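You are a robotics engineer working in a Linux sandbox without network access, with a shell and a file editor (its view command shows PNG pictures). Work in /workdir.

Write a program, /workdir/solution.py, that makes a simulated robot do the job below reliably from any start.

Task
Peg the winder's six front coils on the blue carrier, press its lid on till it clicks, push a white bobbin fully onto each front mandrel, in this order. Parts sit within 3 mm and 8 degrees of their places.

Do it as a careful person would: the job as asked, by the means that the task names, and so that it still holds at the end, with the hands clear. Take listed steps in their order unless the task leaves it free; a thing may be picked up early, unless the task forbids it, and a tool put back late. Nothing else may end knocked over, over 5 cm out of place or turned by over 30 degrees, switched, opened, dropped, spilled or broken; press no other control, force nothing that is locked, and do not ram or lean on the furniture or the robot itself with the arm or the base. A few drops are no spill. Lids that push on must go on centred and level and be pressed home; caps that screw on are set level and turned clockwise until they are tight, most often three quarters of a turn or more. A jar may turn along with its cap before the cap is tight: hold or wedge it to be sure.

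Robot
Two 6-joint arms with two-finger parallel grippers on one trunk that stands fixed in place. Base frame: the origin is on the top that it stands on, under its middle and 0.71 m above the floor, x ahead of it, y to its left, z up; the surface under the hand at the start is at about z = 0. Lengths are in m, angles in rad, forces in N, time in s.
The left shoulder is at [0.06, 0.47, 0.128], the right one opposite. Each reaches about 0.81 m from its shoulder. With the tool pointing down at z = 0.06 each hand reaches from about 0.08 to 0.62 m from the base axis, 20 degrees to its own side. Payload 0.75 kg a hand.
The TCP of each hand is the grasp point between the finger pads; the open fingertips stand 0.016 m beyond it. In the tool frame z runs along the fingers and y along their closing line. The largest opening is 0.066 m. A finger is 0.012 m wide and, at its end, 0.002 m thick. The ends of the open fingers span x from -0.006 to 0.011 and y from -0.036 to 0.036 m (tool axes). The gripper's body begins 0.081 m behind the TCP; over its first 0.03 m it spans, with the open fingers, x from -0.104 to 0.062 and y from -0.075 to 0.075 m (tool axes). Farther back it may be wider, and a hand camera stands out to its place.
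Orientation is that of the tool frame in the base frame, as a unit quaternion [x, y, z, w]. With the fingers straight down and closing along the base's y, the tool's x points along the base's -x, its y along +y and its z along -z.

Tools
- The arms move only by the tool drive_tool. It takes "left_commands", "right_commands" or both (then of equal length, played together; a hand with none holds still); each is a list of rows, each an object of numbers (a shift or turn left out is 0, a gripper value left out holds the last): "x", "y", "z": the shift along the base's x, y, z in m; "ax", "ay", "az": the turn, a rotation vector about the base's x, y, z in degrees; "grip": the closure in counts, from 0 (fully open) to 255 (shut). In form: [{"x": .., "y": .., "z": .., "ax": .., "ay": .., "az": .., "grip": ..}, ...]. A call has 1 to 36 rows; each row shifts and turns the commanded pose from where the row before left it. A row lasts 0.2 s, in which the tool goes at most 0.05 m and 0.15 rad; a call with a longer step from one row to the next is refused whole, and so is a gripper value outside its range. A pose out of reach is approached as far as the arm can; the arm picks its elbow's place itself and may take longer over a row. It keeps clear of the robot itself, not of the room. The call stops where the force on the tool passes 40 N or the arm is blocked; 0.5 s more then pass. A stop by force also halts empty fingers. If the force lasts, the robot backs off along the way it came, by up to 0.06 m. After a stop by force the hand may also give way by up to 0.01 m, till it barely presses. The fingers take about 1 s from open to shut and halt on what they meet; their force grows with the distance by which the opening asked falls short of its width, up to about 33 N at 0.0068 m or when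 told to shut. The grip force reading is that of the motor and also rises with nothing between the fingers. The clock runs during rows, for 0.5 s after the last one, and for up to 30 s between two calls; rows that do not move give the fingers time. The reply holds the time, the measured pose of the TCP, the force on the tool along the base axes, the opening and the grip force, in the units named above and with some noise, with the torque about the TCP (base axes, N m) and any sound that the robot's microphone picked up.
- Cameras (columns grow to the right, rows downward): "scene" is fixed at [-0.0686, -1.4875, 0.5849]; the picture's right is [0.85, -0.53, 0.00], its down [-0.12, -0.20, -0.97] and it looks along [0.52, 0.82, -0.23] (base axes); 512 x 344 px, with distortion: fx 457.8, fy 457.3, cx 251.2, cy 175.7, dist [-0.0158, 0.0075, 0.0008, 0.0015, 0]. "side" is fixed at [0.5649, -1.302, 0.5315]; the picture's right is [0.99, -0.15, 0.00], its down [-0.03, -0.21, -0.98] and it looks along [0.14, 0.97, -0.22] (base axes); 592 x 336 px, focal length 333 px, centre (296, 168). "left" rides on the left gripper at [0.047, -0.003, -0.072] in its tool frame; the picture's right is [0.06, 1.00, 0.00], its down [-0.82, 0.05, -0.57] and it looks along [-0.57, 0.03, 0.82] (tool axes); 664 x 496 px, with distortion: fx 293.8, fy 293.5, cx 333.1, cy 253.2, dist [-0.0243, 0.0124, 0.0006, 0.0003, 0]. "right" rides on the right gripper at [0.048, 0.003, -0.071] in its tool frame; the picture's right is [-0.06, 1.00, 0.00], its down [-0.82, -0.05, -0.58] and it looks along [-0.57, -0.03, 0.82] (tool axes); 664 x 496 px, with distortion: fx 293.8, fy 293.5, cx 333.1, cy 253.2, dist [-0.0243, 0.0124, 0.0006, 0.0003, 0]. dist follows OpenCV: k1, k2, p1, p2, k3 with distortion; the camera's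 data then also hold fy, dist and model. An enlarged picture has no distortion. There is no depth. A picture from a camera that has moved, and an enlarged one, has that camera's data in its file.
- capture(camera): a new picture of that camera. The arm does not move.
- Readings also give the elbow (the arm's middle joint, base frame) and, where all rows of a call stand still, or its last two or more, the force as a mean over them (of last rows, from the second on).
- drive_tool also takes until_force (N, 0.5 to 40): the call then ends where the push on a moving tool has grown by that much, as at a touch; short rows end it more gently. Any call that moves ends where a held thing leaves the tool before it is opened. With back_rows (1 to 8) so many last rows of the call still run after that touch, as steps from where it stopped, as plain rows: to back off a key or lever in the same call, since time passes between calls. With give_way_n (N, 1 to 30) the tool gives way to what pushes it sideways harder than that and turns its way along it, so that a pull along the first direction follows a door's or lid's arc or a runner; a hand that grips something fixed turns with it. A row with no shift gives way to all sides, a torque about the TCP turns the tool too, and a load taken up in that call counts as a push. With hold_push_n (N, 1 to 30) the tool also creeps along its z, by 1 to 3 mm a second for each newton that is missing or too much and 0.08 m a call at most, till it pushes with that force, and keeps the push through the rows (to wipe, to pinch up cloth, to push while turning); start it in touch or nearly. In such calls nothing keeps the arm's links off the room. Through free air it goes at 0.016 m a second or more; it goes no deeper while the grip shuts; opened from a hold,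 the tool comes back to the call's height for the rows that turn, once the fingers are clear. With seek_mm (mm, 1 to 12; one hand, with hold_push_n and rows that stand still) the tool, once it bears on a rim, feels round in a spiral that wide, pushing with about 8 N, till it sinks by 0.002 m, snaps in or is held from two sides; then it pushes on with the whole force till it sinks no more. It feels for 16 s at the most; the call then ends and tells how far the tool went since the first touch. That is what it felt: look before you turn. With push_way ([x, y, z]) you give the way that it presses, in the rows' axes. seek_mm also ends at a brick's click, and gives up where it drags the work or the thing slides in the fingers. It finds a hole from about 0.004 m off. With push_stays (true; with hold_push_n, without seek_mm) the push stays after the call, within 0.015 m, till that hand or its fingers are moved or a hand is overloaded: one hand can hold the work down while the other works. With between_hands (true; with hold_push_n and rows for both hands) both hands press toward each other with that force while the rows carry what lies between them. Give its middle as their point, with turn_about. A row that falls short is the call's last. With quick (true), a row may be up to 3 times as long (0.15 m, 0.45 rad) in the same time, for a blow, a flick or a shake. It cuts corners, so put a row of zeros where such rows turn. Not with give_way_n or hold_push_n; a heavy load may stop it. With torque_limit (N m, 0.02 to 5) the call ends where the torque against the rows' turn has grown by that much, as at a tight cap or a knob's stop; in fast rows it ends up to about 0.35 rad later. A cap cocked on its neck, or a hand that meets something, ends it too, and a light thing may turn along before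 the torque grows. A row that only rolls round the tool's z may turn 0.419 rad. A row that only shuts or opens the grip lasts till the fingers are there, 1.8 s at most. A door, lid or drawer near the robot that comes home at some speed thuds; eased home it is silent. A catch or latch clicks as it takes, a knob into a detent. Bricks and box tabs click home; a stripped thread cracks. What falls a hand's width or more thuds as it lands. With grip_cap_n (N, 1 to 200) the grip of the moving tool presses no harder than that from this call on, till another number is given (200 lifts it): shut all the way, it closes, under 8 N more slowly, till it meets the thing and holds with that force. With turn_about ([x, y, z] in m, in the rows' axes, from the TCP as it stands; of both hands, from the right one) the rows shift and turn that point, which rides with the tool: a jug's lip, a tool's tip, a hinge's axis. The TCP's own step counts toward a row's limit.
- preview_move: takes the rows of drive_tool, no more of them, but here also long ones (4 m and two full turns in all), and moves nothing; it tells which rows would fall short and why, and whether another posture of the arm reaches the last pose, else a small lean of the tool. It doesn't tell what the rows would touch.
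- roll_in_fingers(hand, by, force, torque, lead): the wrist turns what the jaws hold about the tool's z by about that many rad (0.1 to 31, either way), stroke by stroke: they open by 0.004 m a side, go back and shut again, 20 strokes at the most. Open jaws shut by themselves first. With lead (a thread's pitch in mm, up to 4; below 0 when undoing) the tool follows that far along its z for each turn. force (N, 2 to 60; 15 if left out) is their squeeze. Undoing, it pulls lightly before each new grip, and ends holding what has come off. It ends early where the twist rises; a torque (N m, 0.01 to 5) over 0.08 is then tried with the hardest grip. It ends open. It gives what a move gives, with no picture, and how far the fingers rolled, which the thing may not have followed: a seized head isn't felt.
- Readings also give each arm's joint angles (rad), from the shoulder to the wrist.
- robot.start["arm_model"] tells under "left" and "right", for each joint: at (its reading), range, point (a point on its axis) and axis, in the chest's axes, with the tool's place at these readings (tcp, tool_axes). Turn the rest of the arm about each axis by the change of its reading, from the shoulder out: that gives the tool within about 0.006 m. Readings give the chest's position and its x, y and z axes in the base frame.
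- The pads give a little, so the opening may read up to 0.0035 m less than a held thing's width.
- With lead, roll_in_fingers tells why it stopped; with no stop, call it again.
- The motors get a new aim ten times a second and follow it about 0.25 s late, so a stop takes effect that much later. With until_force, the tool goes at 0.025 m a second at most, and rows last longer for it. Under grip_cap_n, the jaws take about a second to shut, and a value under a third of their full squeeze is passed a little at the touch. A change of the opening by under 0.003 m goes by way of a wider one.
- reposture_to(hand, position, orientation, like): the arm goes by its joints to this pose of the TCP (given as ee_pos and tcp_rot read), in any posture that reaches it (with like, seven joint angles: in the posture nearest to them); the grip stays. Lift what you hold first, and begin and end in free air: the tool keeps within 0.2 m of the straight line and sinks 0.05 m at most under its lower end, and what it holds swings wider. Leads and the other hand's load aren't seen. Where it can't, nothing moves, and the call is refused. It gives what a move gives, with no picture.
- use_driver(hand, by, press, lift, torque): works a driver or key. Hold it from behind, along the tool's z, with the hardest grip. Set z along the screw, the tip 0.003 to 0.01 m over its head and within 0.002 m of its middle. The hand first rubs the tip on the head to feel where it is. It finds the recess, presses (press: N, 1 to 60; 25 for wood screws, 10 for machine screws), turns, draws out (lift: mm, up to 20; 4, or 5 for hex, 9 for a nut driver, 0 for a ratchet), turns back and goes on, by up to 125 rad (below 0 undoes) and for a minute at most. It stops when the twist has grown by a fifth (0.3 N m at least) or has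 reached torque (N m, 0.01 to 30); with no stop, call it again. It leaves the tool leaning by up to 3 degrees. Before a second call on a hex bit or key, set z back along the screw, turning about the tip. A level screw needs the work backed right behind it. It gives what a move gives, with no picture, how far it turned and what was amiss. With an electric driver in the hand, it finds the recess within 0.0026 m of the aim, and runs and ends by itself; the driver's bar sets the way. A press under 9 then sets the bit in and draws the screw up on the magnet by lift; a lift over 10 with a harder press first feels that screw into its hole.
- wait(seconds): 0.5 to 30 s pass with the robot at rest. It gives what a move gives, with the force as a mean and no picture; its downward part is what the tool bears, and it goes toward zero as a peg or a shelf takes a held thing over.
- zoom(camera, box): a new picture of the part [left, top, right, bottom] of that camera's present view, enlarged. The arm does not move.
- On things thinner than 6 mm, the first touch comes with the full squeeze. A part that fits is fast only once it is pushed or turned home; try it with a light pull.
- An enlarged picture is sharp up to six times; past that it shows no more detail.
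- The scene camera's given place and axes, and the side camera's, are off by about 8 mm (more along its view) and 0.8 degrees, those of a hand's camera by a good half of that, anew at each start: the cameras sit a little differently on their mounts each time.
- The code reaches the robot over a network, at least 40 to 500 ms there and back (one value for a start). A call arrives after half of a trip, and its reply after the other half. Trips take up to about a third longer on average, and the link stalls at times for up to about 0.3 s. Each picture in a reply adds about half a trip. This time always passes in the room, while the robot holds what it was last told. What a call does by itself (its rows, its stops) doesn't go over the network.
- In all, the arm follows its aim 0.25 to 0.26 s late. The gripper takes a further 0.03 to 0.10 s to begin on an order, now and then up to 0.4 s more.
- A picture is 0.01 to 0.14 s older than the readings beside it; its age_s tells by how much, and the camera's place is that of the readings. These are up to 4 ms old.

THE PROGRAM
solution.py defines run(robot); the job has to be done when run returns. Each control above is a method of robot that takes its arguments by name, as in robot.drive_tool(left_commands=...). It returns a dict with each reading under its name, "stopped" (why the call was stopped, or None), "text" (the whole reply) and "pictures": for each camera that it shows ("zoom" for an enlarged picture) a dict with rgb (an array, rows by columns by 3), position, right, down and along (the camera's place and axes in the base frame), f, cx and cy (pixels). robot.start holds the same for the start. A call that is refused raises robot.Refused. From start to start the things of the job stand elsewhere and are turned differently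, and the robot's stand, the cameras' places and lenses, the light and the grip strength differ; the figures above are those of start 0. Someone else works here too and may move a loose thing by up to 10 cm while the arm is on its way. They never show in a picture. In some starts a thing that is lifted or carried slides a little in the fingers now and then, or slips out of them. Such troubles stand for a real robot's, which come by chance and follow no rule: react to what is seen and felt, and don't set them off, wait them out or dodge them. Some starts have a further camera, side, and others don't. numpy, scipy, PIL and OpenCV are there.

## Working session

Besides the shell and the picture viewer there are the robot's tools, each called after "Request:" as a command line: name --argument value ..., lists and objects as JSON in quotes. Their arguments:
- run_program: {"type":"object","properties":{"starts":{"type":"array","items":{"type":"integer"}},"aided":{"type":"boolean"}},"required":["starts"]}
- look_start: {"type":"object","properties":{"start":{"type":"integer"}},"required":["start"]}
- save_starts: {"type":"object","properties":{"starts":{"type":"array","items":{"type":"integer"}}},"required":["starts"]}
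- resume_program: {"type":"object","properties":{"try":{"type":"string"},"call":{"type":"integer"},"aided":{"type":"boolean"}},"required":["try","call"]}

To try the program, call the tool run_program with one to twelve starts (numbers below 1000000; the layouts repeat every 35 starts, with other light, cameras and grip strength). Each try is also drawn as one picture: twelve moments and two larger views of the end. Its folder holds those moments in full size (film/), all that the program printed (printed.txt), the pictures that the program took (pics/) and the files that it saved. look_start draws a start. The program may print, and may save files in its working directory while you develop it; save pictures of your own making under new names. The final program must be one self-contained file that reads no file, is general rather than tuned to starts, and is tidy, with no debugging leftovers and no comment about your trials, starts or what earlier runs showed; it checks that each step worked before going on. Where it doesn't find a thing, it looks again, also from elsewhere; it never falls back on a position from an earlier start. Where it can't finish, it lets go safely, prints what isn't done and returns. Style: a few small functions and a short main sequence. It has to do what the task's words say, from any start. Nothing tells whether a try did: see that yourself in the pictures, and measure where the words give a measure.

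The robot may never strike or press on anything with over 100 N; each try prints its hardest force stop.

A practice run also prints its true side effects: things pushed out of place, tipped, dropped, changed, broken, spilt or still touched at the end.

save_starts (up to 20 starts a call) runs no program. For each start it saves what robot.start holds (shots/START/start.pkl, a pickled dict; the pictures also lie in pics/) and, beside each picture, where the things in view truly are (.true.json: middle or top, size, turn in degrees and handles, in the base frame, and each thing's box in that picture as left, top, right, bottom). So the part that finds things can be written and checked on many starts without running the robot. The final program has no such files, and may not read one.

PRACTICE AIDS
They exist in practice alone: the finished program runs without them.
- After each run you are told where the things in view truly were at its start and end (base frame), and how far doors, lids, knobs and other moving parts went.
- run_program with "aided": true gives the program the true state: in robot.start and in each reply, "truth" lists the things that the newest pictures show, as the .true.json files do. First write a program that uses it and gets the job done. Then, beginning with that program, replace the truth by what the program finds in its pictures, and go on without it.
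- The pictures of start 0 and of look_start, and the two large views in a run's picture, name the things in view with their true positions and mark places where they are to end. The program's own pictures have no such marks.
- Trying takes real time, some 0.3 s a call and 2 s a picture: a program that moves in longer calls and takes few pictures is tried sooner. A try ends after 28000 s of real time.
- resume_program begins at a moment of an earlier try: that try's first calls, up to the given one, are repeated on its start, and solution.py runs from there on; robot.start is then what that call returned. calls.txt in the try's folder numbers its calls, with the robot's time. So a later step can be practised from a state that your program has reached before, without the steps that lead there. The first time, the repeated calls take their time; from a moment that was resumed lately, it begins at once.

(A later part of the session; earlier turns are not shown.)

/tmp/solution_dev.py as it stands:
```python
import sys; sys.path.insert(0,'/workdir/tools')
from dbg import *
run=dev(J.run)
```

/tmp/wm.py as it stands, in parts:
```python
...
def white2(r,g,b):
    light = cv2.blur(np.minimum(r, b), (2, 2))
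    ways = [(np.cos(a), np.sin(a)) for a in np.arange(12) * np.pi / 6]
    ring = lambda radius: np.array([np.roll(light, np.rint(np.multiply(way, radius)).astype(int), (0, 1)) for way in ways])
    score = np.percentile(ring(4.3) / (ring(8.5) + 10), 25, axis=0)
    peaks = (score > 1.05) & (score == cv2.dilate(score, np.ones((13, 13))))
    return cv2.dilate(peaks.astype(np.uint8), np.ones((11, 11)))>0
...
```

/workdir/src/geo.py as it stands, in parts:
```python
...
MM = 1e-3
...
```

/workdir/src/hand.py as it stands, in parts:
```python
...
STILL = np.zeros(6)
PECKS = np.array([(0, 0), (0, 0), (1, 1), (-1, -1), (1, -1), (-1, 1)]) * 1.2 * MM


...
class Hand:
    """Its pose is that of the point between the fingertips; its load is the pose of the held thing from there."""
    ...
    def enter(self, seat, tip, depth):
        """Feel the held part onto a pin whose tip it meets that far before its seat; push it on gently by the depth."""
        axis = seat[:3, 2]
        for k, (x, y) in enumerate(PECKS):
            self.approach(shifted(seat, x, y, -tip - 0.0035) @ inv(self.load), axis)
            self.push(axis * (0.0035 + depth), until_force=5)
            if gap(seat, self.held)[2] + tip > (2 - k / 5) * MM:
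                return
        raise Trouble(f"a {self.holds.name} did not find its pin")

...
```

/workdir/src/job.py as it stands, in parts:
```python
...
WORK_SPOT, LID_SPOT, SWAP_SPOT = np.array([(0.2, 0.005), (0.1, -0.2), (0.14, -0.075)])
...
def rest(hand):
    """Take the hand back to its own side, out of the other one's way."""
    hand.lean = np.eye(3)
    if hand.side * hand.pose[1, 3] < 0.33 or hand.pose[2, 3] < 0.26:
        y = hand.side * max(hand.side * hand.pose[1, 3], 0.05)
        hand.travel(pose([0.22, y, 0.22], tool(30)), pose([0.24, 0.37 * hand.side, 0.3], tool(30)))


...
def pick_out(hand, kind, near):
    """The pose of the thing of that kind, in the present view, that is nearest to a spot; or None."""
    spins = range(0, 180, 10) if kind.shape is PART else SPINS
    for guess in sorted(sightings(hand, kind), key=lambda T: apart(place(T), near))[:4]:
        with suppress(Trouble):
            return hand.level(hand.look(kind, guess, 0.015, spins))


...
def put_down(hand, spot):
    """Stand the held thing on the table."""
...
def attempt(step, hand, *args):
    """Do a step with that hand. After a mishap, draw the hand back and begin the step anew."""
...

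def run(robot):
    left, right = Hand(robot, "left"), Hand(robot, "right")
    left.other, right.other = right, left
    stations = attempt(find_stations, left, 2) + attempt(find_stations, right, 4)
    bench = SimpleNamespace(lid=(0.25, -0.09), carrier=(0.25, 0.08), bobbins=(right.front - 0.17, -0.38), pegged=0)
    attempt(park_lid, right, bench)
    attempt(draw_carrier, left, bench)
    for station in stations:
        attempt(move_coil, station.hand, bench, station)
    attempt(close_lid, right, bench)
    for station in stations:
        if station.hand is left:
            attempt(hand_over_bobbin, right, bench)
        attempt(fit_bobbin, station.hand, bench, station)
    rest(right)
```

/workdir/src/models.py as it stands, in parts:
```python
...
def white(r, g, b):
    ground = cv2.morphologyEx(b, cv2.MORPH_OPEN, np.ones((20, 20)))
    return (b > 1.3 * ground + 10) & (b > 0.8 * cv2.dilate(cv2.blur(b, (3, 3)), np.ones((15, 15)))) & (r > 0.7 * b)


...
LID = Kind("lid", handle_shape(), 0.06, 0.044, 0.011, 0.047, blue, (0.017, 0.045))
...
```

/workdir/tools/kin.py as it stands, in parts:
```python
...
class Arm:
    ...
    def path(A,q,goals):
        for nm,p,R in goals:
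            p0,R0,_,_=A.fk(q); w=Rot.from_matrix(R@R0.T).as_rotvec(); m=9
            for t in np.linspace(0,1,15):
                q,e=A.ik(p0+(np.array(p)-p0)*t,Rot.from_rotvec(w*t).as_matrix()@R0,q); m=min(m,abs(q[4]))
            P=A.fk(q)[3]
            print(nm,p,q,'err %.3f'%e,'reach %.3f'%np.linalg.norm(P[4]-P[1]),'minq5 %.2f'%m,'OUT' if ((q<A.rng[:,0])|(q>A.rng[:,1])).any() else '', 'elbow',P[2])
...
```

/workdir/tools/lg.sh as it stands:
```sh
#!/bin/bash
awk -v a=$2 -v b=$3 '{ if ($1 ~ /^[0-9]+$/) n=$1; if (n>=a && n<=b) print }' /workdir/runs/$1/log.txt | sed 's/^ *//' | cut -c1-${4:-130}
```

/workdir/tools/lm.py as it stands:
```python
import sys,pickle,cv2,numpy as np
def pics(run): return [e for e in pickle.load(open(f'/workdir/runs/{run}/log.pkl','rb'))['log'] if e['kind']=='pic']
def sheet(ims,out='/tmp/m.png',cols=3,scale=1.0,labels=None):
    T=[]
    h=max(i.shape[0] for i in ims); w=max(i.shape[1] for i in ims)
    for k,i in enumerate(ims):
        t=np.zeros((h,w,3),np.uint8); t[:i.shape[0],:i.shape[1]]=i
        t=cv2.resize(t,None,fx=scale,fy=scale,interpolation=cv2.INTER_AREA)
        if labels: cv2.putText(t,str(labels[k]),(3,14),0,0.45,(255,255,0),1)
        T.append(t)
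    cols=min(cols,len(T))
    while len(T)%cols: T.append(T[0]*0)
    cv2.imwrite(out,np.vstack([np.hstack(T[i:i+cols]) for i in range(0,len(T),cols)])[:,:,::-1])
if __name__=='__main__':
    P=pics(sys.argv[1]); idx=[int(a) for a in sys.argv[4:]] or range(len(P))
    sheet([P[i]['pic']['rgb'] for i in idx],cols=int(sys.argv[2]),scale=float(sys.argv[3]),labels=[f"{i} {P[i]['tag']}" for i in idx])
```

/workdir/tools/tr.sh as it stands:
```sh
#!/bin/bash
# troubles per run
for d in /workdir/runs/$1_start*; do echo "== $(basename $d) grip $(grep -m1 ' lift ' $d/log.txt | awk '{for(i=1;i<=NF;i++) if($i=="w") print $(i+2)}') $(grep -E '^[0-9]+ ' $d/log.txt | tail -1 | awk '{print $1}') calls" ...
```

View /tmp/m.png

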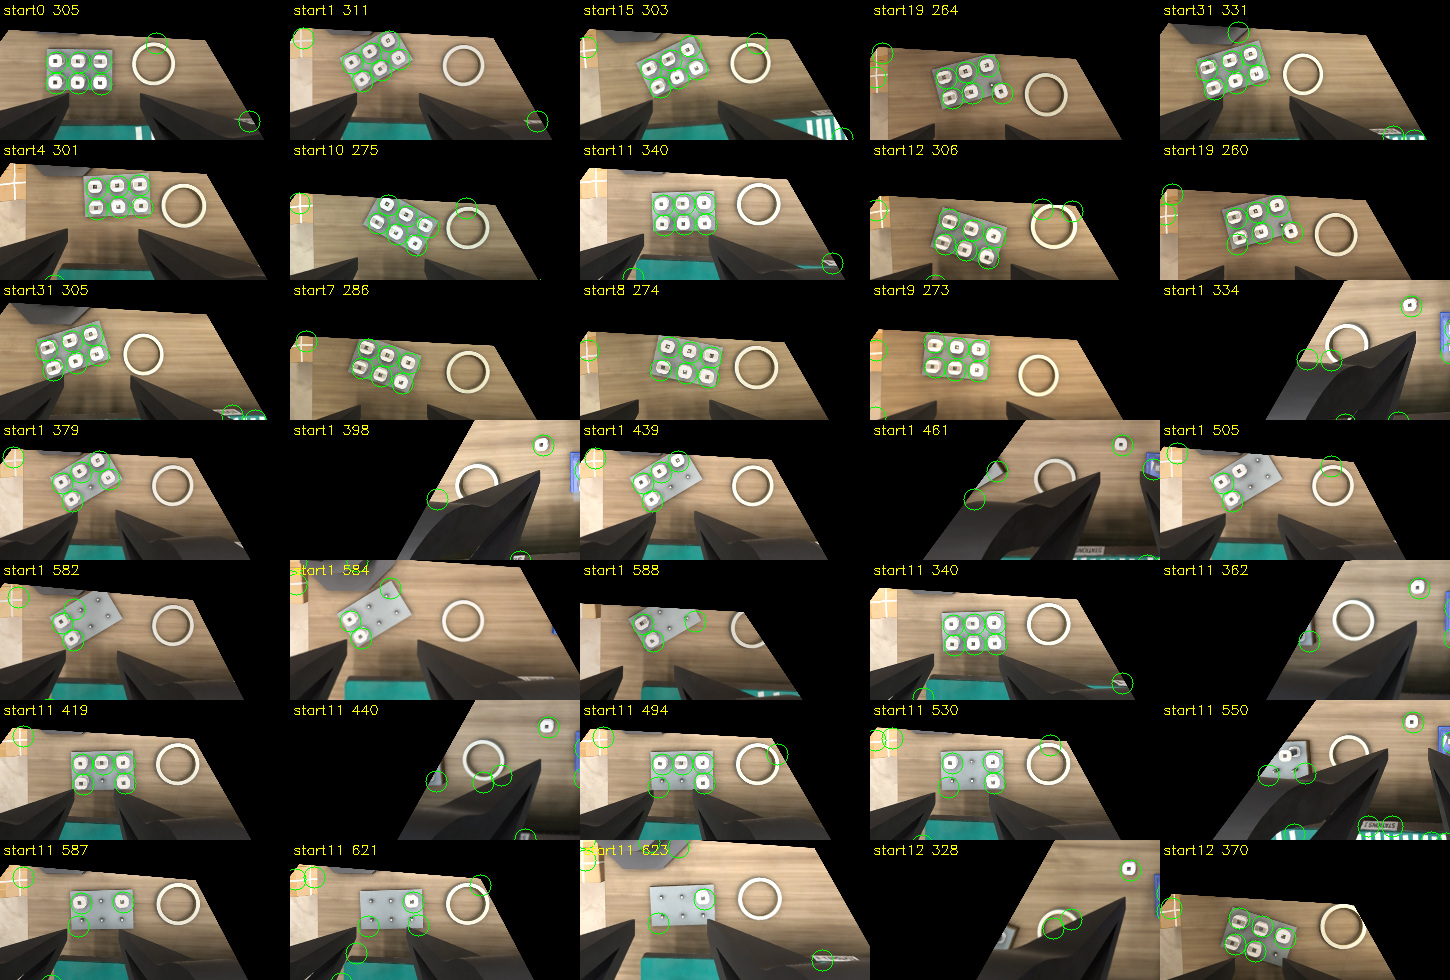

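```bash
cd /workdir; sed -i 's|    score = np.percentile(ring(4.3) / (ring(8.5) + 10), 25, axis=0)|    score = np.percentile(ring(4.3), 25, axis=0) / (np.percentile(ring(8.5), 70, axis=0) + 10)|' /tmp/wm.py; python /tmp/wm.py
```

```text
024_start0 6/11 4/8 6/5 5/9 3/5 3/5 2/4 3/2 3/2 2/2 
024_start1 4/6 2/8 4/6 5/8 2/7 3/7 1/4 0/4 2/4 3/3 
024_start15 7/7 7/8 6/8 4/15 8/7 3/9 4/7 4/6 2/6 1/6 
024_start19 5/10 5/10 
024_start31 7/9 6/7 6/5 7/6 3/6 5/5 5/12 3/6 3/6 1/6 
024_start4 6/6 2/11 6/8 1/8 5/7 4/16 4/5 4/15 3/4 3/8 
029_start10 6/7 5/8 6/5 5/9 4/4 4/5 3/5 2/4 
029_start11 7/7 4/10 6/6 3/7 4/6 2/6 4/12 4/5 1/5 1/6 
029_start12 7/10 2/6 4/6 2/6 4/4 3/5 2/4 1/3 3/6 
029_start19 6/10 2/9 6/8 5/9 4/7 3/7 2/6 1/4 
029_start31 7/11 6/5 5/6 6/6 4/7 5/5 3/6 4/6 2/6 2/3 
029_start7 6/8 3/5 7/7 3/4 5/6 5/3 5/6 2/5 2/4 
029_start8 6/7 3/5 7/7 3/6 5/6 5/6 2/6 2/6 
029_start9 7/10 5/8 6/8 6/8 6/7 5/6 4/4 4/5 1/4 
```

View /tmp/m.png

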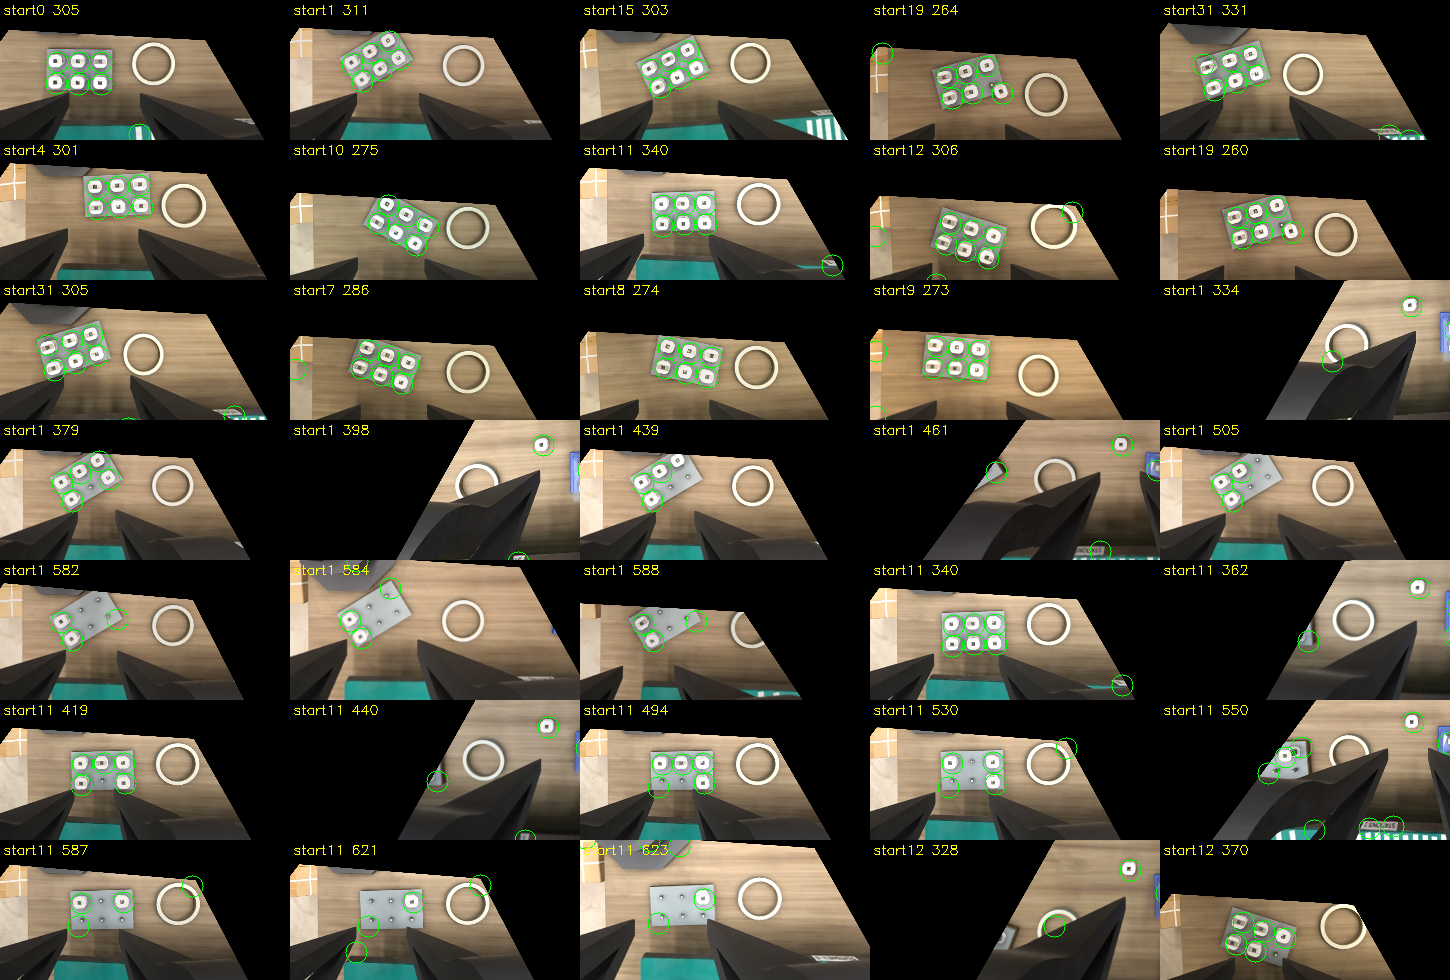

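```bash
cd /workdir; for s in 11 12; do grep -E "enter|approach [0-9]|TROUBLE.*peg|> move_coil" runs/029_start$s/log.txt | grep -v "> enter" | awk '/move_coil/{print "--"; next} {print}' | sed 's/^ *//; s/stopped in row \([0-9]*\).*/STOP\1/; s/ w [0-9. ]*//; s/!! TROUBLE.*/!!/; s/  */ /g; s/approach \([0-9]\) calls, miss/ap\1/' | head -$((s==11?62:26)) | paste -sd'|' | sed 's/|--|/\n/g' | cut -c1-330; done
```

```text
ap1 [-0.3 -0.4 0.7 0.3 0.5 0. ]|ap2 [-0.5 -0.9 -0.3 0.5 0. -0.1]
ap2 [-0.2 -0.5 -0.2 0.1 -0.1 0.2]|ap6 [-0.2 -0.6 0.8 -0.1 0.2 -0.1]|76 enter l t 112.4 [225.1 46. 31.5] F [-0.7 -0.3 1.1]STOP13|entered [-1.2 -0.7 2.6 0.1 0.3 -0.1]
ap2 [ 0.6 0.8 0.6 -0.1 -0. -0.3]|ap1 [-0.1 0.2 -0.3 -0. -0.6 -0. ]|105 enter l t 149.5 [180.2 47.8 47.6] F [-0.2 1.8 0.3]STOP8|entered [ 0.2 1.7 -12.3 -0.4 -0.1 -0.1]|!!
ap3 [-0.1 -0.2 -0.4 -0. -0. -0.1]|117 enter l t 164.7 [181.2 46.5 47.5] F [-0.3 -0.6 0.6]STOP7|entered [ -0.4 -0.7 -10.8 0.2 -0.1 -0.1]|!!
ap2 [ 0.3 -0.2 -0.7 -0.1 0.3 0.2]|128 enter l t 178.5 [181. 46.9 47.5] F [-0.6 0.1 1.7]STOP7|entered [ -0.2 -0.2 -11.4 0. 0.2 0.1]|!!
ap2 [ 0.3 -0.1 -0.9 -0.2 -0.4 -0.2]|139 enter l t 191.7 [181.1 47.3 47.5] F [ 1.2 -2.1 1.9]STOP6|entered [ 0.3 -0.4 -12.5 -0.1 -0.4 -0.2]|!!
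ap2 [-0.2 0.1 1.2 -0.1 0. 0.2]|150 enter l t 206.7 [182.1 47. 33.1] F [-0.2 -0.9 1. ]STOP13|entered [-0.6 -0. 3. 0.1 -0.1 -0.1]
ap3 [-0.4 -0.2 -0.6 -0.1 0.3 -0.1]|ap2 [-0.2 -0.1 0.4 -0. 0.2 -0.1]|182 enter r t 253.5 [227.1 -2.1 34.5] F [1.2 2.1 2.2]STOP13|entered [-1.1 0.7 0.8 -0.2 0.2 -0.1]
ap2 [ 0. 0.1 0.1 0. 0.1 -0.1]|ap5 [ 0.3 0. -0.7 0.2 0. 0. ]|215 enter r t 299.3 [184. -1.4 33.8] F [0.6 1. 2.9]STOP13|entered [-0.4 1.3 0.3 -0.1 0. 0. ]
ap2 [-0.1 0.9 -0. -0.3 -0.3 0.3]|ap6 [ 1.3 0.5 -0.1 -0. 0. -0.1]|249 enter r t 346.2 [223.7 -42.8 46.4] F [0.2 0.7 2.1]STOP7|entered [ 0.8 1.5 -12.3 -0.4 -0.2 -0.2]|!!
ap6 [-1.2 -0.1 0.3 0. -0.1 -0.3]|264 enter r t 368.8 [226.9 -43.8 31.5] F [0.9 2.9 2.1]STOP13|entered [-1.5 0.7 1.2 -0.4 -0.2 -0.2]
ap2 [-0.2 0.3 -0.3 -0.4 -0. -0.3]|ap1 [-0. 0.5 0. 0.4 -0.3 0.2]|295 enter r t 409.9 [184. -43.7 32.4] F [0.6 1.3 2.7]STOP13|entered [-1.7 0.5 2.7 0.2 -0.2 0.3]|ap1 [-0.3 -0.6 -0.7 0. 0.2 0. ]|ap6 [-1. 0.6 -0.4 -0.1 0.1 -0.1]|ap4 [-0.2 0. 0.5 -0.4 -0. 0.1]|ap1 [ 0.5 0.6 -0.4 -0.1 0.1 -0.3]|ap4 [-0.1 0.3 1.1 0.3 -0.2 0.1]
ap1 [-0.2 0.2 0.1 -0.2 0.1 0.7]|ap4 [-0.8 0.1 -0.4 -0.2 0. -0. ]
ap4 [-0.2 0.2 0.9 -0.1 0. -0.1]|ap6 [ 0.2 0.7 1.1 -0. -0.1 0.1]|78 enter l t 121.0 [221.8 55.2 49.6] F [-1.1 2.7 0.2]STOP7|entered [ 1. 1.3 -12.2 -0.3 -0.1 0.1]|!!
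ap6 [ 0.4 0.1 0.7 -0.1 -0.1 0.3]|93 enter l t 141.7 [222.2 55.1 48.8] F [0.3 0.1 0.8]STOP5|entered [ 0.3 -0.2 -12.1 0.2 -0.2 0.4]|!!
ap4 [-0.6 0.3 -0.5 -0.1 0.2 0.2]|106 enter l t 160.7 [223.5 54.8 34.6] F [ 0.3 -0.2 2.7]STOP13|entered [ 0.4 -0.6 1.3 0. -0.2 0.4]
ap3 [ 0.7 -0.4 -0.5 0.1 -0.1 -0. ]|ap3 [-0.3 -0.2 0.4 0. 0. -0.2]|137 enter l t 205.2 [179.8 52.8 33.2] F [ 0.2 -1.5 2.4]STOP13|entered [ 0.5 -0.7 1. 0.2 -0.1 -0.2]
ap2 [-0.5 -0. 0.9 -0.4 -0. -0.3]|ap2 [-0.6 -0.2 1.1 -0. -0. 0. ]|168 enter r t 251.4 [223.4 5.2 30.6] F [-0.3 1.4 1.2]STOP13
```

```bash
cd /workdir; cat > tools/ent.py <<'E'
import sys,glob,re,numpy as np
np.set_printoptions(precision=1,suppress=True,linewidth=190,floatmode='fixed',sign=' ')
A=[]
for d in sorted(sum([glob.glob('/workdir/runs/%s*'%a) for a in sys.argv[1:]],[])):
    out={'pl':[],'pr':[],'ml':[],'mr':[]}; cnt={'p':'','m':''}
    for l in open(d+'/log.txt'):
        l=l.strip()
        m=re.match(r'> (peg_coil|mount_bobbin) (\w)',l)
        if m: key=m[1][0]+m[2]; n=0
        if re.match(r'\d+ enter',l): n+=1
        if l.startswith('entered'):
            g=np.array(l[l.index('[')+1:-1].split(),float); cnt[key[0]]+=str(n)
            if key[0]=='m' or g[2]>-5: out[key].append(g[:3])
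        if 'TROUBLE' in l and ('peg_coil' in l or 'mount_bobbin' in l or 'enter' in l): cnt[key[0]]+='!'
    print(d[14:].ljust(13),cnt['p'].ljust(10),cnt['m'].ljust(10),*[f"{k}{np.mean(v,0)}" for k,v in out.items() if v])
    A+=[np.r_[k[0]=='m',np.mean(v,0)] for k,v in out.items() if v]
A=np.array(A)
for k in 0,1: print(A[A[:,0]==k,1:].mean(0),A[A[:,0]==k,1:].std(0),np.corrcoef(A[A[:,0]==k][:,[1,3]].T)[0,1].round(2))
E
python tools/ent.py 029
```

```text
029_start10   111111     111111     pl[-0.8 -0.2  2.1] pr[ 0.0  0.8  1.3] ml[ -0.2   0.2 -15.2] mr[  0.2   0.1 -13.6]
029_start11   11!1!1!1!1111!11 61111      pl[-0.9 -0.3  2.8] pr[-1.2  0.8  1.2] ml[ -1.1   0.4 -15.8] mr[ -0.0   0.2 -13.9]
029_start12   1!1!111111 111124     pl[ 0.5 -0.6  1.1] pr[ 0.3  0.4  1.3] ml[  0.1  -0.3 -14.4] mr[ -0.9   0.1 -15.1]
029_start19   111111     211115     pl[-1.0 -1.1  1.1] pr[-0.8  0.8  0.1] ml[ -0.1   0.9 -13.8] mr[  0.1  -0.7 -13.6]
029_start31   111112     141113     pl[-0.8 -0.3  2.8] pr[-0.1  0.6  0.2] ml[ -0.9  -0.9 -14.3] mr[  0.5   0.6 -13.7]
029_start7    111111     114412     pl[-0.3  0.1  1.0] pr[ 0.3  0.9  1.3] ml[ -0.2  -0.4 -13.6] mr[ -1.7   0.1 -13.8]
029_start8    111111     111141     pl[-0.9 -0.3  1.9] pr[-0.4  0.1  1.1] ml[ -0.6   0.4 -13.1] mr[ -1.0   0.1 -14.9]
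029_start9    111111     641111     pl[ 0.1 -0.2  0.6] pr[-0.6  1.0  0.7] ml[ -1.4   0.4 -14.4] mr[ -0.1   0.1 -13.8]
[-0.4  0.1  1.3] [ 0.5  0.6  0.8] -0.34
[ -0.5   0.1 -14.2] [ 0.6  0.4  0.7] 0.37
```

```bash
cd /workdir; grep -lE "leaves|left the|slip|thud" runs/*/log.txt runs/*/printed.txt 2>/dev/null | head -20; grep -hE "left the|slip|thud" runs/*/log.txt | sed 's/^ *//' | cut -c1-200 | head; ls runs | awk -F_ '{printf "%s ", $0}' | cut -c1-1500
```

```text
runs/019_start0/log.txt
runs/022_start1/log.txt
runs/010_start0/printed.txt
runs/014_start105/printed.txt
runs/014_start35/printed.txt
runs/014_start420/printed.txt
runs/014_start70/printed.txt
runs/016_start0/printed.txt
runs/016_start2/printed.txt
runs/022_start1/printed.txt
27 lift r t 41.0 [ 243.2 -119.3   73.7] F [0.  1.3 1.4] w 0.1 25.5 stopped in row 3 (right hand): the held thing left the tool; the commanded pose is now the 
136 face r t 207.7 [343.3 -67.  219.9] F [-0.3 -1.7 -0.4] w 0.0 17.0 stopped in row 1 (right hand): the held thing left the tool; the commanded pose is now the 
!! TROUBLE at 136 in face : the right hand was stopped on its way | ght hand): the held thing left the tool; the comma
002_start1 004_start0 005_start0 006_start0 007_start6 008_start1 008_start2 008_start3 009_start3 010_start0 011_start0 012_start0 013_start0 013_start1 013_start2 013_start3 014_start105 014_start35 014_start420 014_start70 015_start0 015_start2 016_start0 016_start2 017_start100 017_start101 017_start102 017_start103 017_start104 017_start106 017_start107 017_start108 017_start109 017_start110 017_start111 017_start112 018_start0 018_start2 019_start0 019_start2 020_start0 020_start2 021_start0 021_start2 021_start4 021_start5 022_start0 022_start1 022_start4 022_start5 023_start4 024_start0 024_start1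 024_start15 024_start19 024_start31 024_start4 025_start19 026_start4 027_start19 028_start19 029_start10 029_start11 029_start12 029_start19 029_start31 029_start7 029_start8 029_start9 
```

```bash
cd /workdir; for f in runs/010_start0 runs/014_start105 runs/014_start35 runs/014_start420 runs/014_start70 runs/016_start0 runs/016_start2 runs/022_start1; do echo $f; grep -hE "left the|slip|thud" $f/printed.txt | sed 's/^ *//' | cut -c1-220 | head -2; done; tools/lg.sh 022_start1 126 140 150; tools/lg.sh 019_start0 22 30 150
```

```text
runs/010_start0
0.8695652173913043 slip [ 0.   0.  -0.1 -0.1 -0.   0. ]
0.875 slip [ 0.7  0.1 -1.3 -0.2  1.1 -0. ]
runs/014_start105
43 pull r t 62.1 [ 359.2 -224.9  261.7] F [ 0.2 -1.2  0.5] w 0.0 25.8 stopped in row 13 (right hand): the held thing left the tool; the commanded pose is now th 
runs/014_start35
39 pull r t 52.6 [ 353.4 -219.3  260.2] F [ 0.4  2.2 -1.4] w 0.0 26.0 stopped in row 16 (right hand): the held thing left the tool; the commanded pose is now th 
72 leave r t 91.7 [ 386.  -423.7  260.3] F [ 0.3  0.2 -0.9] w 36.3 0.2  ['heard: thud, thud']
runs/014_start420
13 pull l t 16.8 [337.9  46.7 243.7] F [ 0.1  0.4 -0.1] w 0.1 15.8 stopped in row 17 (left hand): the held thing left the tool; the commanded pose is now the 
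36 pull l t 41.9 [331.7 -47.5 264.3] F [-0.6  0.9  0.2] w 0.1 15.4 stopped in row 14 (left hand): the held thing left the tool; the commanded pose is now the 
runs/014_start70
43 pull r t 55.4 [ 349.3 -208.1  258.4] F [ 0.6  3.4 -0.4] w 0.1 25.4 stopped in row 20 (right hand): the held thing left the tool; the commanded pose is now th 
runs/016_start0
42 leave l t 56.6 [359.9  43.3 238.4] F [ 0.4 -1.2 -0.4] w 36.0 0.1  ['heard: thud']
82 leave l t 106.6 [353.2 -45.7 235.6] F [ 0.8 -2.8  0.9] w 36.4 0.1  ['heard: thud']
runs/016_start2
84 leave l t 118.4 [429.9  26.2 227.2] F [-0.6  1.8 -0.3] w 36.0 0.1  ['heard: thud']
128 leave r t 182.6 [421.  -62.5 214.1] F [1.2 1.6 0.2] w 36.3 0.0  ['heard: thud']
runs/022_start1
!! TROUBLE at 136 in face : the right hand was stopped on its way | ght hand): the held thing left the tool; the comma
126 grab r t 197.2 [388.  -84.8 227.5] F [-4.2 -5.9  0.6] w 24.9 22.1  
127 slide r t 198.2 [388.1 -84.9 227.5] F [0.8 0.1 0.7] w 24.9 22.0  
128 slide r t 199.9 [386.5 -85.2 227.4] F [9.4 0.6 5. ] w 24.9 22.3  
129 slide r t 200.9 [385.8 -84.9 227.3] F [12.9  3.6  4.6] w 24.9 21.6  
130 slide r t 201.9 [385.  -85.1 227.2] F [15.3  5.   4.5] w 24.9 22.3  
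131 slide r t 202.8 [383.5 -85.1 226.7] F [17.6  7.4  2.7] w 25.2 22.0  
132 slide r t 203.8 [382.5 -85.2 226.5] F [17.4  7.3  3. ] w 25.2 21.6  
133 slide r t 204.8 [380.4 -85.2 226.2] F [17.8  6.8  3.2] w 25.2 22.4  
134 slide r t 205.7 [378.8 -85.1 225.5] F [17.5  8.3  2.8] w 25.2 22.2  
135 slide r t 206.7 [370.9 -83.7 223.9] F [ 4.4  2.  -1.2] w 20.4 0.0  
slide -> 0.0171
136 face r t 207.7 [343.3 -67.  219.9] F [-0.3 -1.7 -0.4] w 0.0 17.0 stopped in row 1 (right hand): the held thing left the tool; the commanded pose i
!! TROUBLE at 136 in face : the right hand was stopped on its way | ght hand): the held thing left the tool; the comma
137  r t 209.2 [343.4 -66.4 220.1] F [-0.8 -1.5  0. ] w 35.3 0.1  
138  r t 211.2 [305.1 -67.9 219.9] F [ 0.2  4.3 -0.8] w 35.3 0.0  
> move_coil r call 138
!! TROUBLE at 138 in move_coil : a coil is lost | 
139  r t 212.3 [304.9 -69.3 219.3] F [ 0.6  2.4 -2.1] w 44.1 0.0  
140  r t 214.3 [264.9 -70.8 223.9] F [ 0.7  3.2 -1. ] w 44.1 0.0  
> move_coil r call 140
!! TROUBLE at 140 in move_coil : a coil is lost | 
22 approach r t 33.2 [ 242.3 -123.4   65.4] F [-0.4  0.5  1.6] w 53.2 0.0  
23 approach r t 34.6 [ 240.5 -121.9   64.6] F [1.2 0.6 1.2] w 53.2 0.0  
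approach 2 calls, miss [ 0.6  0.6  0.2 -0.   0.2  0.2]
24 grab r t 36.6 [ 241.4 -121.    50.4] F [0.4 1.3 2.1] w 53.2 0.1  
25 grab r t 38.3 [ 241.4 -121.    50.2] F [0.2 1.1 7. ] w 43.0 33.3  
26 lift r t 39.9 [ 241.5 -121.9   66.9] F [-0.3 -0.1 -2.8] w 44.3 0.2  
27 lift r t 41.0 [ 243.2 -119.3   73.7] F [0.  1.3 1.4] w 0.1 25.5 stopped in row 3 (right hand): the held thing left the tool; the commanded pose is 
!! TROUBLE in lift : the right hand was stopped on its way
Traceback (most recent call last):
File "/workdir/tools/dbg.py", line 44, in run
try: main(R)
~~~~^^^
File "solution.py", line 7, in main
lid=park_lid(r,(.25,-.09)); rest(r)
File "/workdir/tools/dbg.py", line 24, in g
r=f(*a,**k)
File "/workdir/src/job.py", line 199, in park_lid
lift(hand)
~~~~^^^^^^
File "/workdir/tools/dbg.py", line 24, in g
r=f(*a,**k)
File "/workdir/src/job.py", line 166, in lift
hand.travel(moved(hand.pose, EX * out), moved(hand.pose, EX * out + EZ * 0.06))
~~~~~~~~~~~^^^^^^^^^^^^^^^^^^^^^^^^^^^^^^^^^^^^^^^^^^^^^^^^^^^^^^^^^^^^^^^^^^^^
File "/workdir/src/hand.py", line 105, in travel
raise Trouble(f"the {self.name} hand was stopped on its way")
hand.Trouble: the right hand was stopped on its way
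```

```bash
cd /workdir; for d in runs/019* runs/02[0-49]*; do [ -f $d/log.txt ] && echo $d $(awk '$1 ~ /^[0-9]+$/ && ($2=="lift"||$2=="face"||$2=="hover"||$2=="peg_coil"||$2=="put_down"||$2=="mount_bobbin"||$2=="close_lid"||$2=="hand_over_bobbin"||$2=="draw_carrier") {for(i=1;i<=NF;i++) if($i=="w"){w=$(i+1);g=$(i+2)}; if (held[$3] && (g<12 || w<15)) printf "%s:%s w%s g%s  ", $1,$2,w,g} $1 ~ /^[0-9]+$/ {for(i=1;i<=NF;i++) if($i=="w"){held[$3]=($(i+2)>15 && $(i+1)>15)}}' $d/log.txt); done; tools/lg.sh 024_start0 20 34 150
```

```text
runs/019_start0 26:lift w44.3 g0.2
runs/019_start2
runs/020_start0
runs/020_start2
runs/021_start0
runs/021_start2
runs/021_start4
runs/021_start5
runs/022_start0
runs/022_start1
runs/022_start4
runs/022_start5
runs/024_start0
runs/024_start1
runs/024_start15
runs/024_start19
runs/024_start31
runs/024_start4
runs/029_start10
runs/029_start11
runs/029_start12
runs/029_start19
runs/029_start31
runs/029_start7
runs/029_start8
runs/029_start9
21 grab r t 32.8 [ 246.3 -127.2   92.4] F [ 0.1 -0.4  2.1] w 52.9 0.1  
look v010 lid sh 0.90 [4.  1.4 1.4 1.1 1.4 0.2] at [ 238.2 -121.9   43.6]
23 approach r t 35.0 [ 243.4 -121.    65.1] F [0.5 1.4 2.7] w 52.9 0.0  
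24 approach r t 36.4 [ 242.8 -121.9   64.8] F [0.2 0.7 1.6] w 52.9 0.0  
approach 2 calls, miss [-0.2 -0.  -0.4  0.3  0.   0.3]
25 grab r t 38.4 [ 243.2 -121.3   49.5] F [0.5 2.1 1.9] w 52.9 0.0  
26 grab r t 40.0 [ 242.9 -121.2   49.3] F [0.3 1.1 7.4] w 42.9 32.4  
27 lift r t 41.6 [ 243.5 -121.4   65.6] F [-0.3 -0.2 -3.2] w 42.9 33.1  
28 lift r t 43.0 [ 244.5 -119.8  123.7] F [ 0.7  0.4 -3.1] w 42.9 32.9  
look v011 lid sh 0.90 [ 2.5  0.5 -1.7  0.2 -0.8 -0.1] at [ 238.3 -119.1  119.6]
load [  2.7  -0.3 -11.7   0.   -1.   -0.4]
> put_down r call 29
30 put_down r t 46.1 [ 105.4 -196.8   78.6] F [-0.4  0.7  0.9] w 42.9 32.7  
31 put_down r t 47.3 [ 105.1 -197.5   72.5] F [-0.2  0.1  0.6] w 42.9 33.2  
32 put_down r t 50.9 [ 104.2 -199.    50.5] F [-1.1 -0.1 -1.1] w 42.9 33.0 stopped in row 14 (right hand): the force on the tool changed by as much as
33 let_go r t 52.1 [ 104.1 -201.    50.4] F [ 0.3 -1.  -1.2] w 52.8 0.1  
34 let_go r t 53.9 [ 104.9 -200.1   84.4] F [-0.8 -0.2 -2. ] w 52.8 0.1  
```

```bash
cd /workdir; cat > tools/ed.py <<'E'
def sub(path, a, b):
    s=open(path).read(); assert s.count(a)==1,(path,a,s.count(a)); open(path,'w').write(s.replace(a,b))
H='/workdir/src/hand.py'; J='/workdir/src/job.py'; M='/workdir/src/models.py'; G='/workdir/src/geo.py'
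E
python - <<'E'
import sys; sys.path.insert(0,'/workdir/tools')
from ed import *
sub(H,"PECKS = np.array([(0, 0), (0, 0), (1, 1), (-1, -1), (1, -1), (-1, 1)]) * 1.2 * MM\n",
"PECKS = np.array([(-0.5, 0), (-0.5, 0), (-1.7, -1.1), (-1.7, 1.1), (0.7, 1.1), (0.7, -1.1)]) * MM\n")
sub(H,"+ tip > (2 - k / 5) * MM:","+ tip > depth * (9 - k) / 20:")
sub(M,'''    ground = cv2.morphologyEx(b, cv2.MORPH_OPEN, np.ones((20, 20)))
    return (b > 1.3 * ground + 10) & (b > 0.8 * cv2.dilate(cv2.blur(b, (3, 3)), np.ones((15, 15)))) & (r > 0.7 * b)
''','''    """Patches where a disc of a part's size is lighter than the ring round it."""
    light = cv2.blur(np.minimum(r, b), (2, 2))
    ways = np.array([(np.cos(a), np.sin(a)) for a in np.arange(12) * np.pi / 6])
    ring = lambda radius: [np.roll(light, way, (0, 1)) for way in np.rint(ways * radius).astype(int)]
    score = np.percentile(ring(4.3), 25, axis=0) / (np.percentile(ring(8.5), 70, axis=0) + 10)
    peaks = (score > 1.05) & (score == cv2.dilate(score, np.ones((13, 13))))
    return cv2.dilate(peaks.astype(np.uint8), np.ones((11, 11)))
''')
sub(J,"near))[:4]:","near))[:6]:")
s=open(J).read()
s=s[:s.index("def run(robot):")]+'''# ---------------------------------------------------------------- the job

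def work(left, right, todo):
    """Do the job, and strike each part off the list once it is done."""
    stations = attempt(find_stations, left, 2) + attempt(find_stations, right, 4)
    bench = SimpleNamespace(lid=(0.25, -0.09), carrier=(0.25, 0.08), bobbins=(right.front - 0.17, -0.38), pegged=0)
    attempt(park_lid, right, bench)
    attempt(draw_carrier, left, bench)
    for station in stations:
        attempt(move_coil, station.hand, bench, station)
    todo.pop(0)
    attempt(close_lid, right, bench)
    todo.pop(0)
    for station in stations:
        if station.hand is left:
            attempt(hand_over_bobbin, right, bench)
        attempt(fit_bobbin, station.hand, bench, station)
    todo.pop(0)


def clear_hand(hand):
    """Stand on the table whatever the hand still holds, and take the hand away."""
    rest(hand.other)
    if hand.holds:
        put_down(hand, LID_SPOT if hand.holds is LID else SWAP_SPOT)
    rest(hand)


def run(robot):
    left, right = Hand(robot, "left"), Hand(robot, "right")
    left.other, right.other = right, left
    todo = ["pegging all six coils", "pressing the lid on", "mounting all six bobbins"]
    try:
        work(left, right, todo)
    except (Trouble, robot.Refused) as trouble:
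        print(f"Stopped, as {trouble}. Not done: {', '.join(todo)}.")
    for hand in right, left:
        with suppress(Trouble, robot.Refused):
            clear_hand(hand)
'''
open(J,'w').write(s)
E
cat > tools/build.py <<'E'
import re
head='"""Peg the winder\'s six front coils on the carrier, press its lid on, and push a bobbin onto each mandrel."""\n'
parts=[open(f'/workdir/src/{n}.py').read() for n in ('geo','models','hand','job')]
parts=[re.sub(r'^from (geo|models|hand) import \*\n+','',p) for p in parts]
open('/workdir/solution.py','w').write(head+'\n\n'.join(p.rstrip('\n')+'\n' for p in parts))
E
python tools/build.py; python -m pyflakes solution.py 2>&1 | head; python -c "import solution"; wc -l solution.py; cp solution.py /tmp/built.py; cp /tmp/solution_dev.py solution.py; sed -i "s/grep -E \"TROUBLE|Error|^hand.Trouble|out of reach\"/grep -E \"TROUBLE|Error|^Stopped|thud|left the tool\"/" tools/tr.sh
```

```text
python3.13: No module named pyflakes
975 solution.py
```

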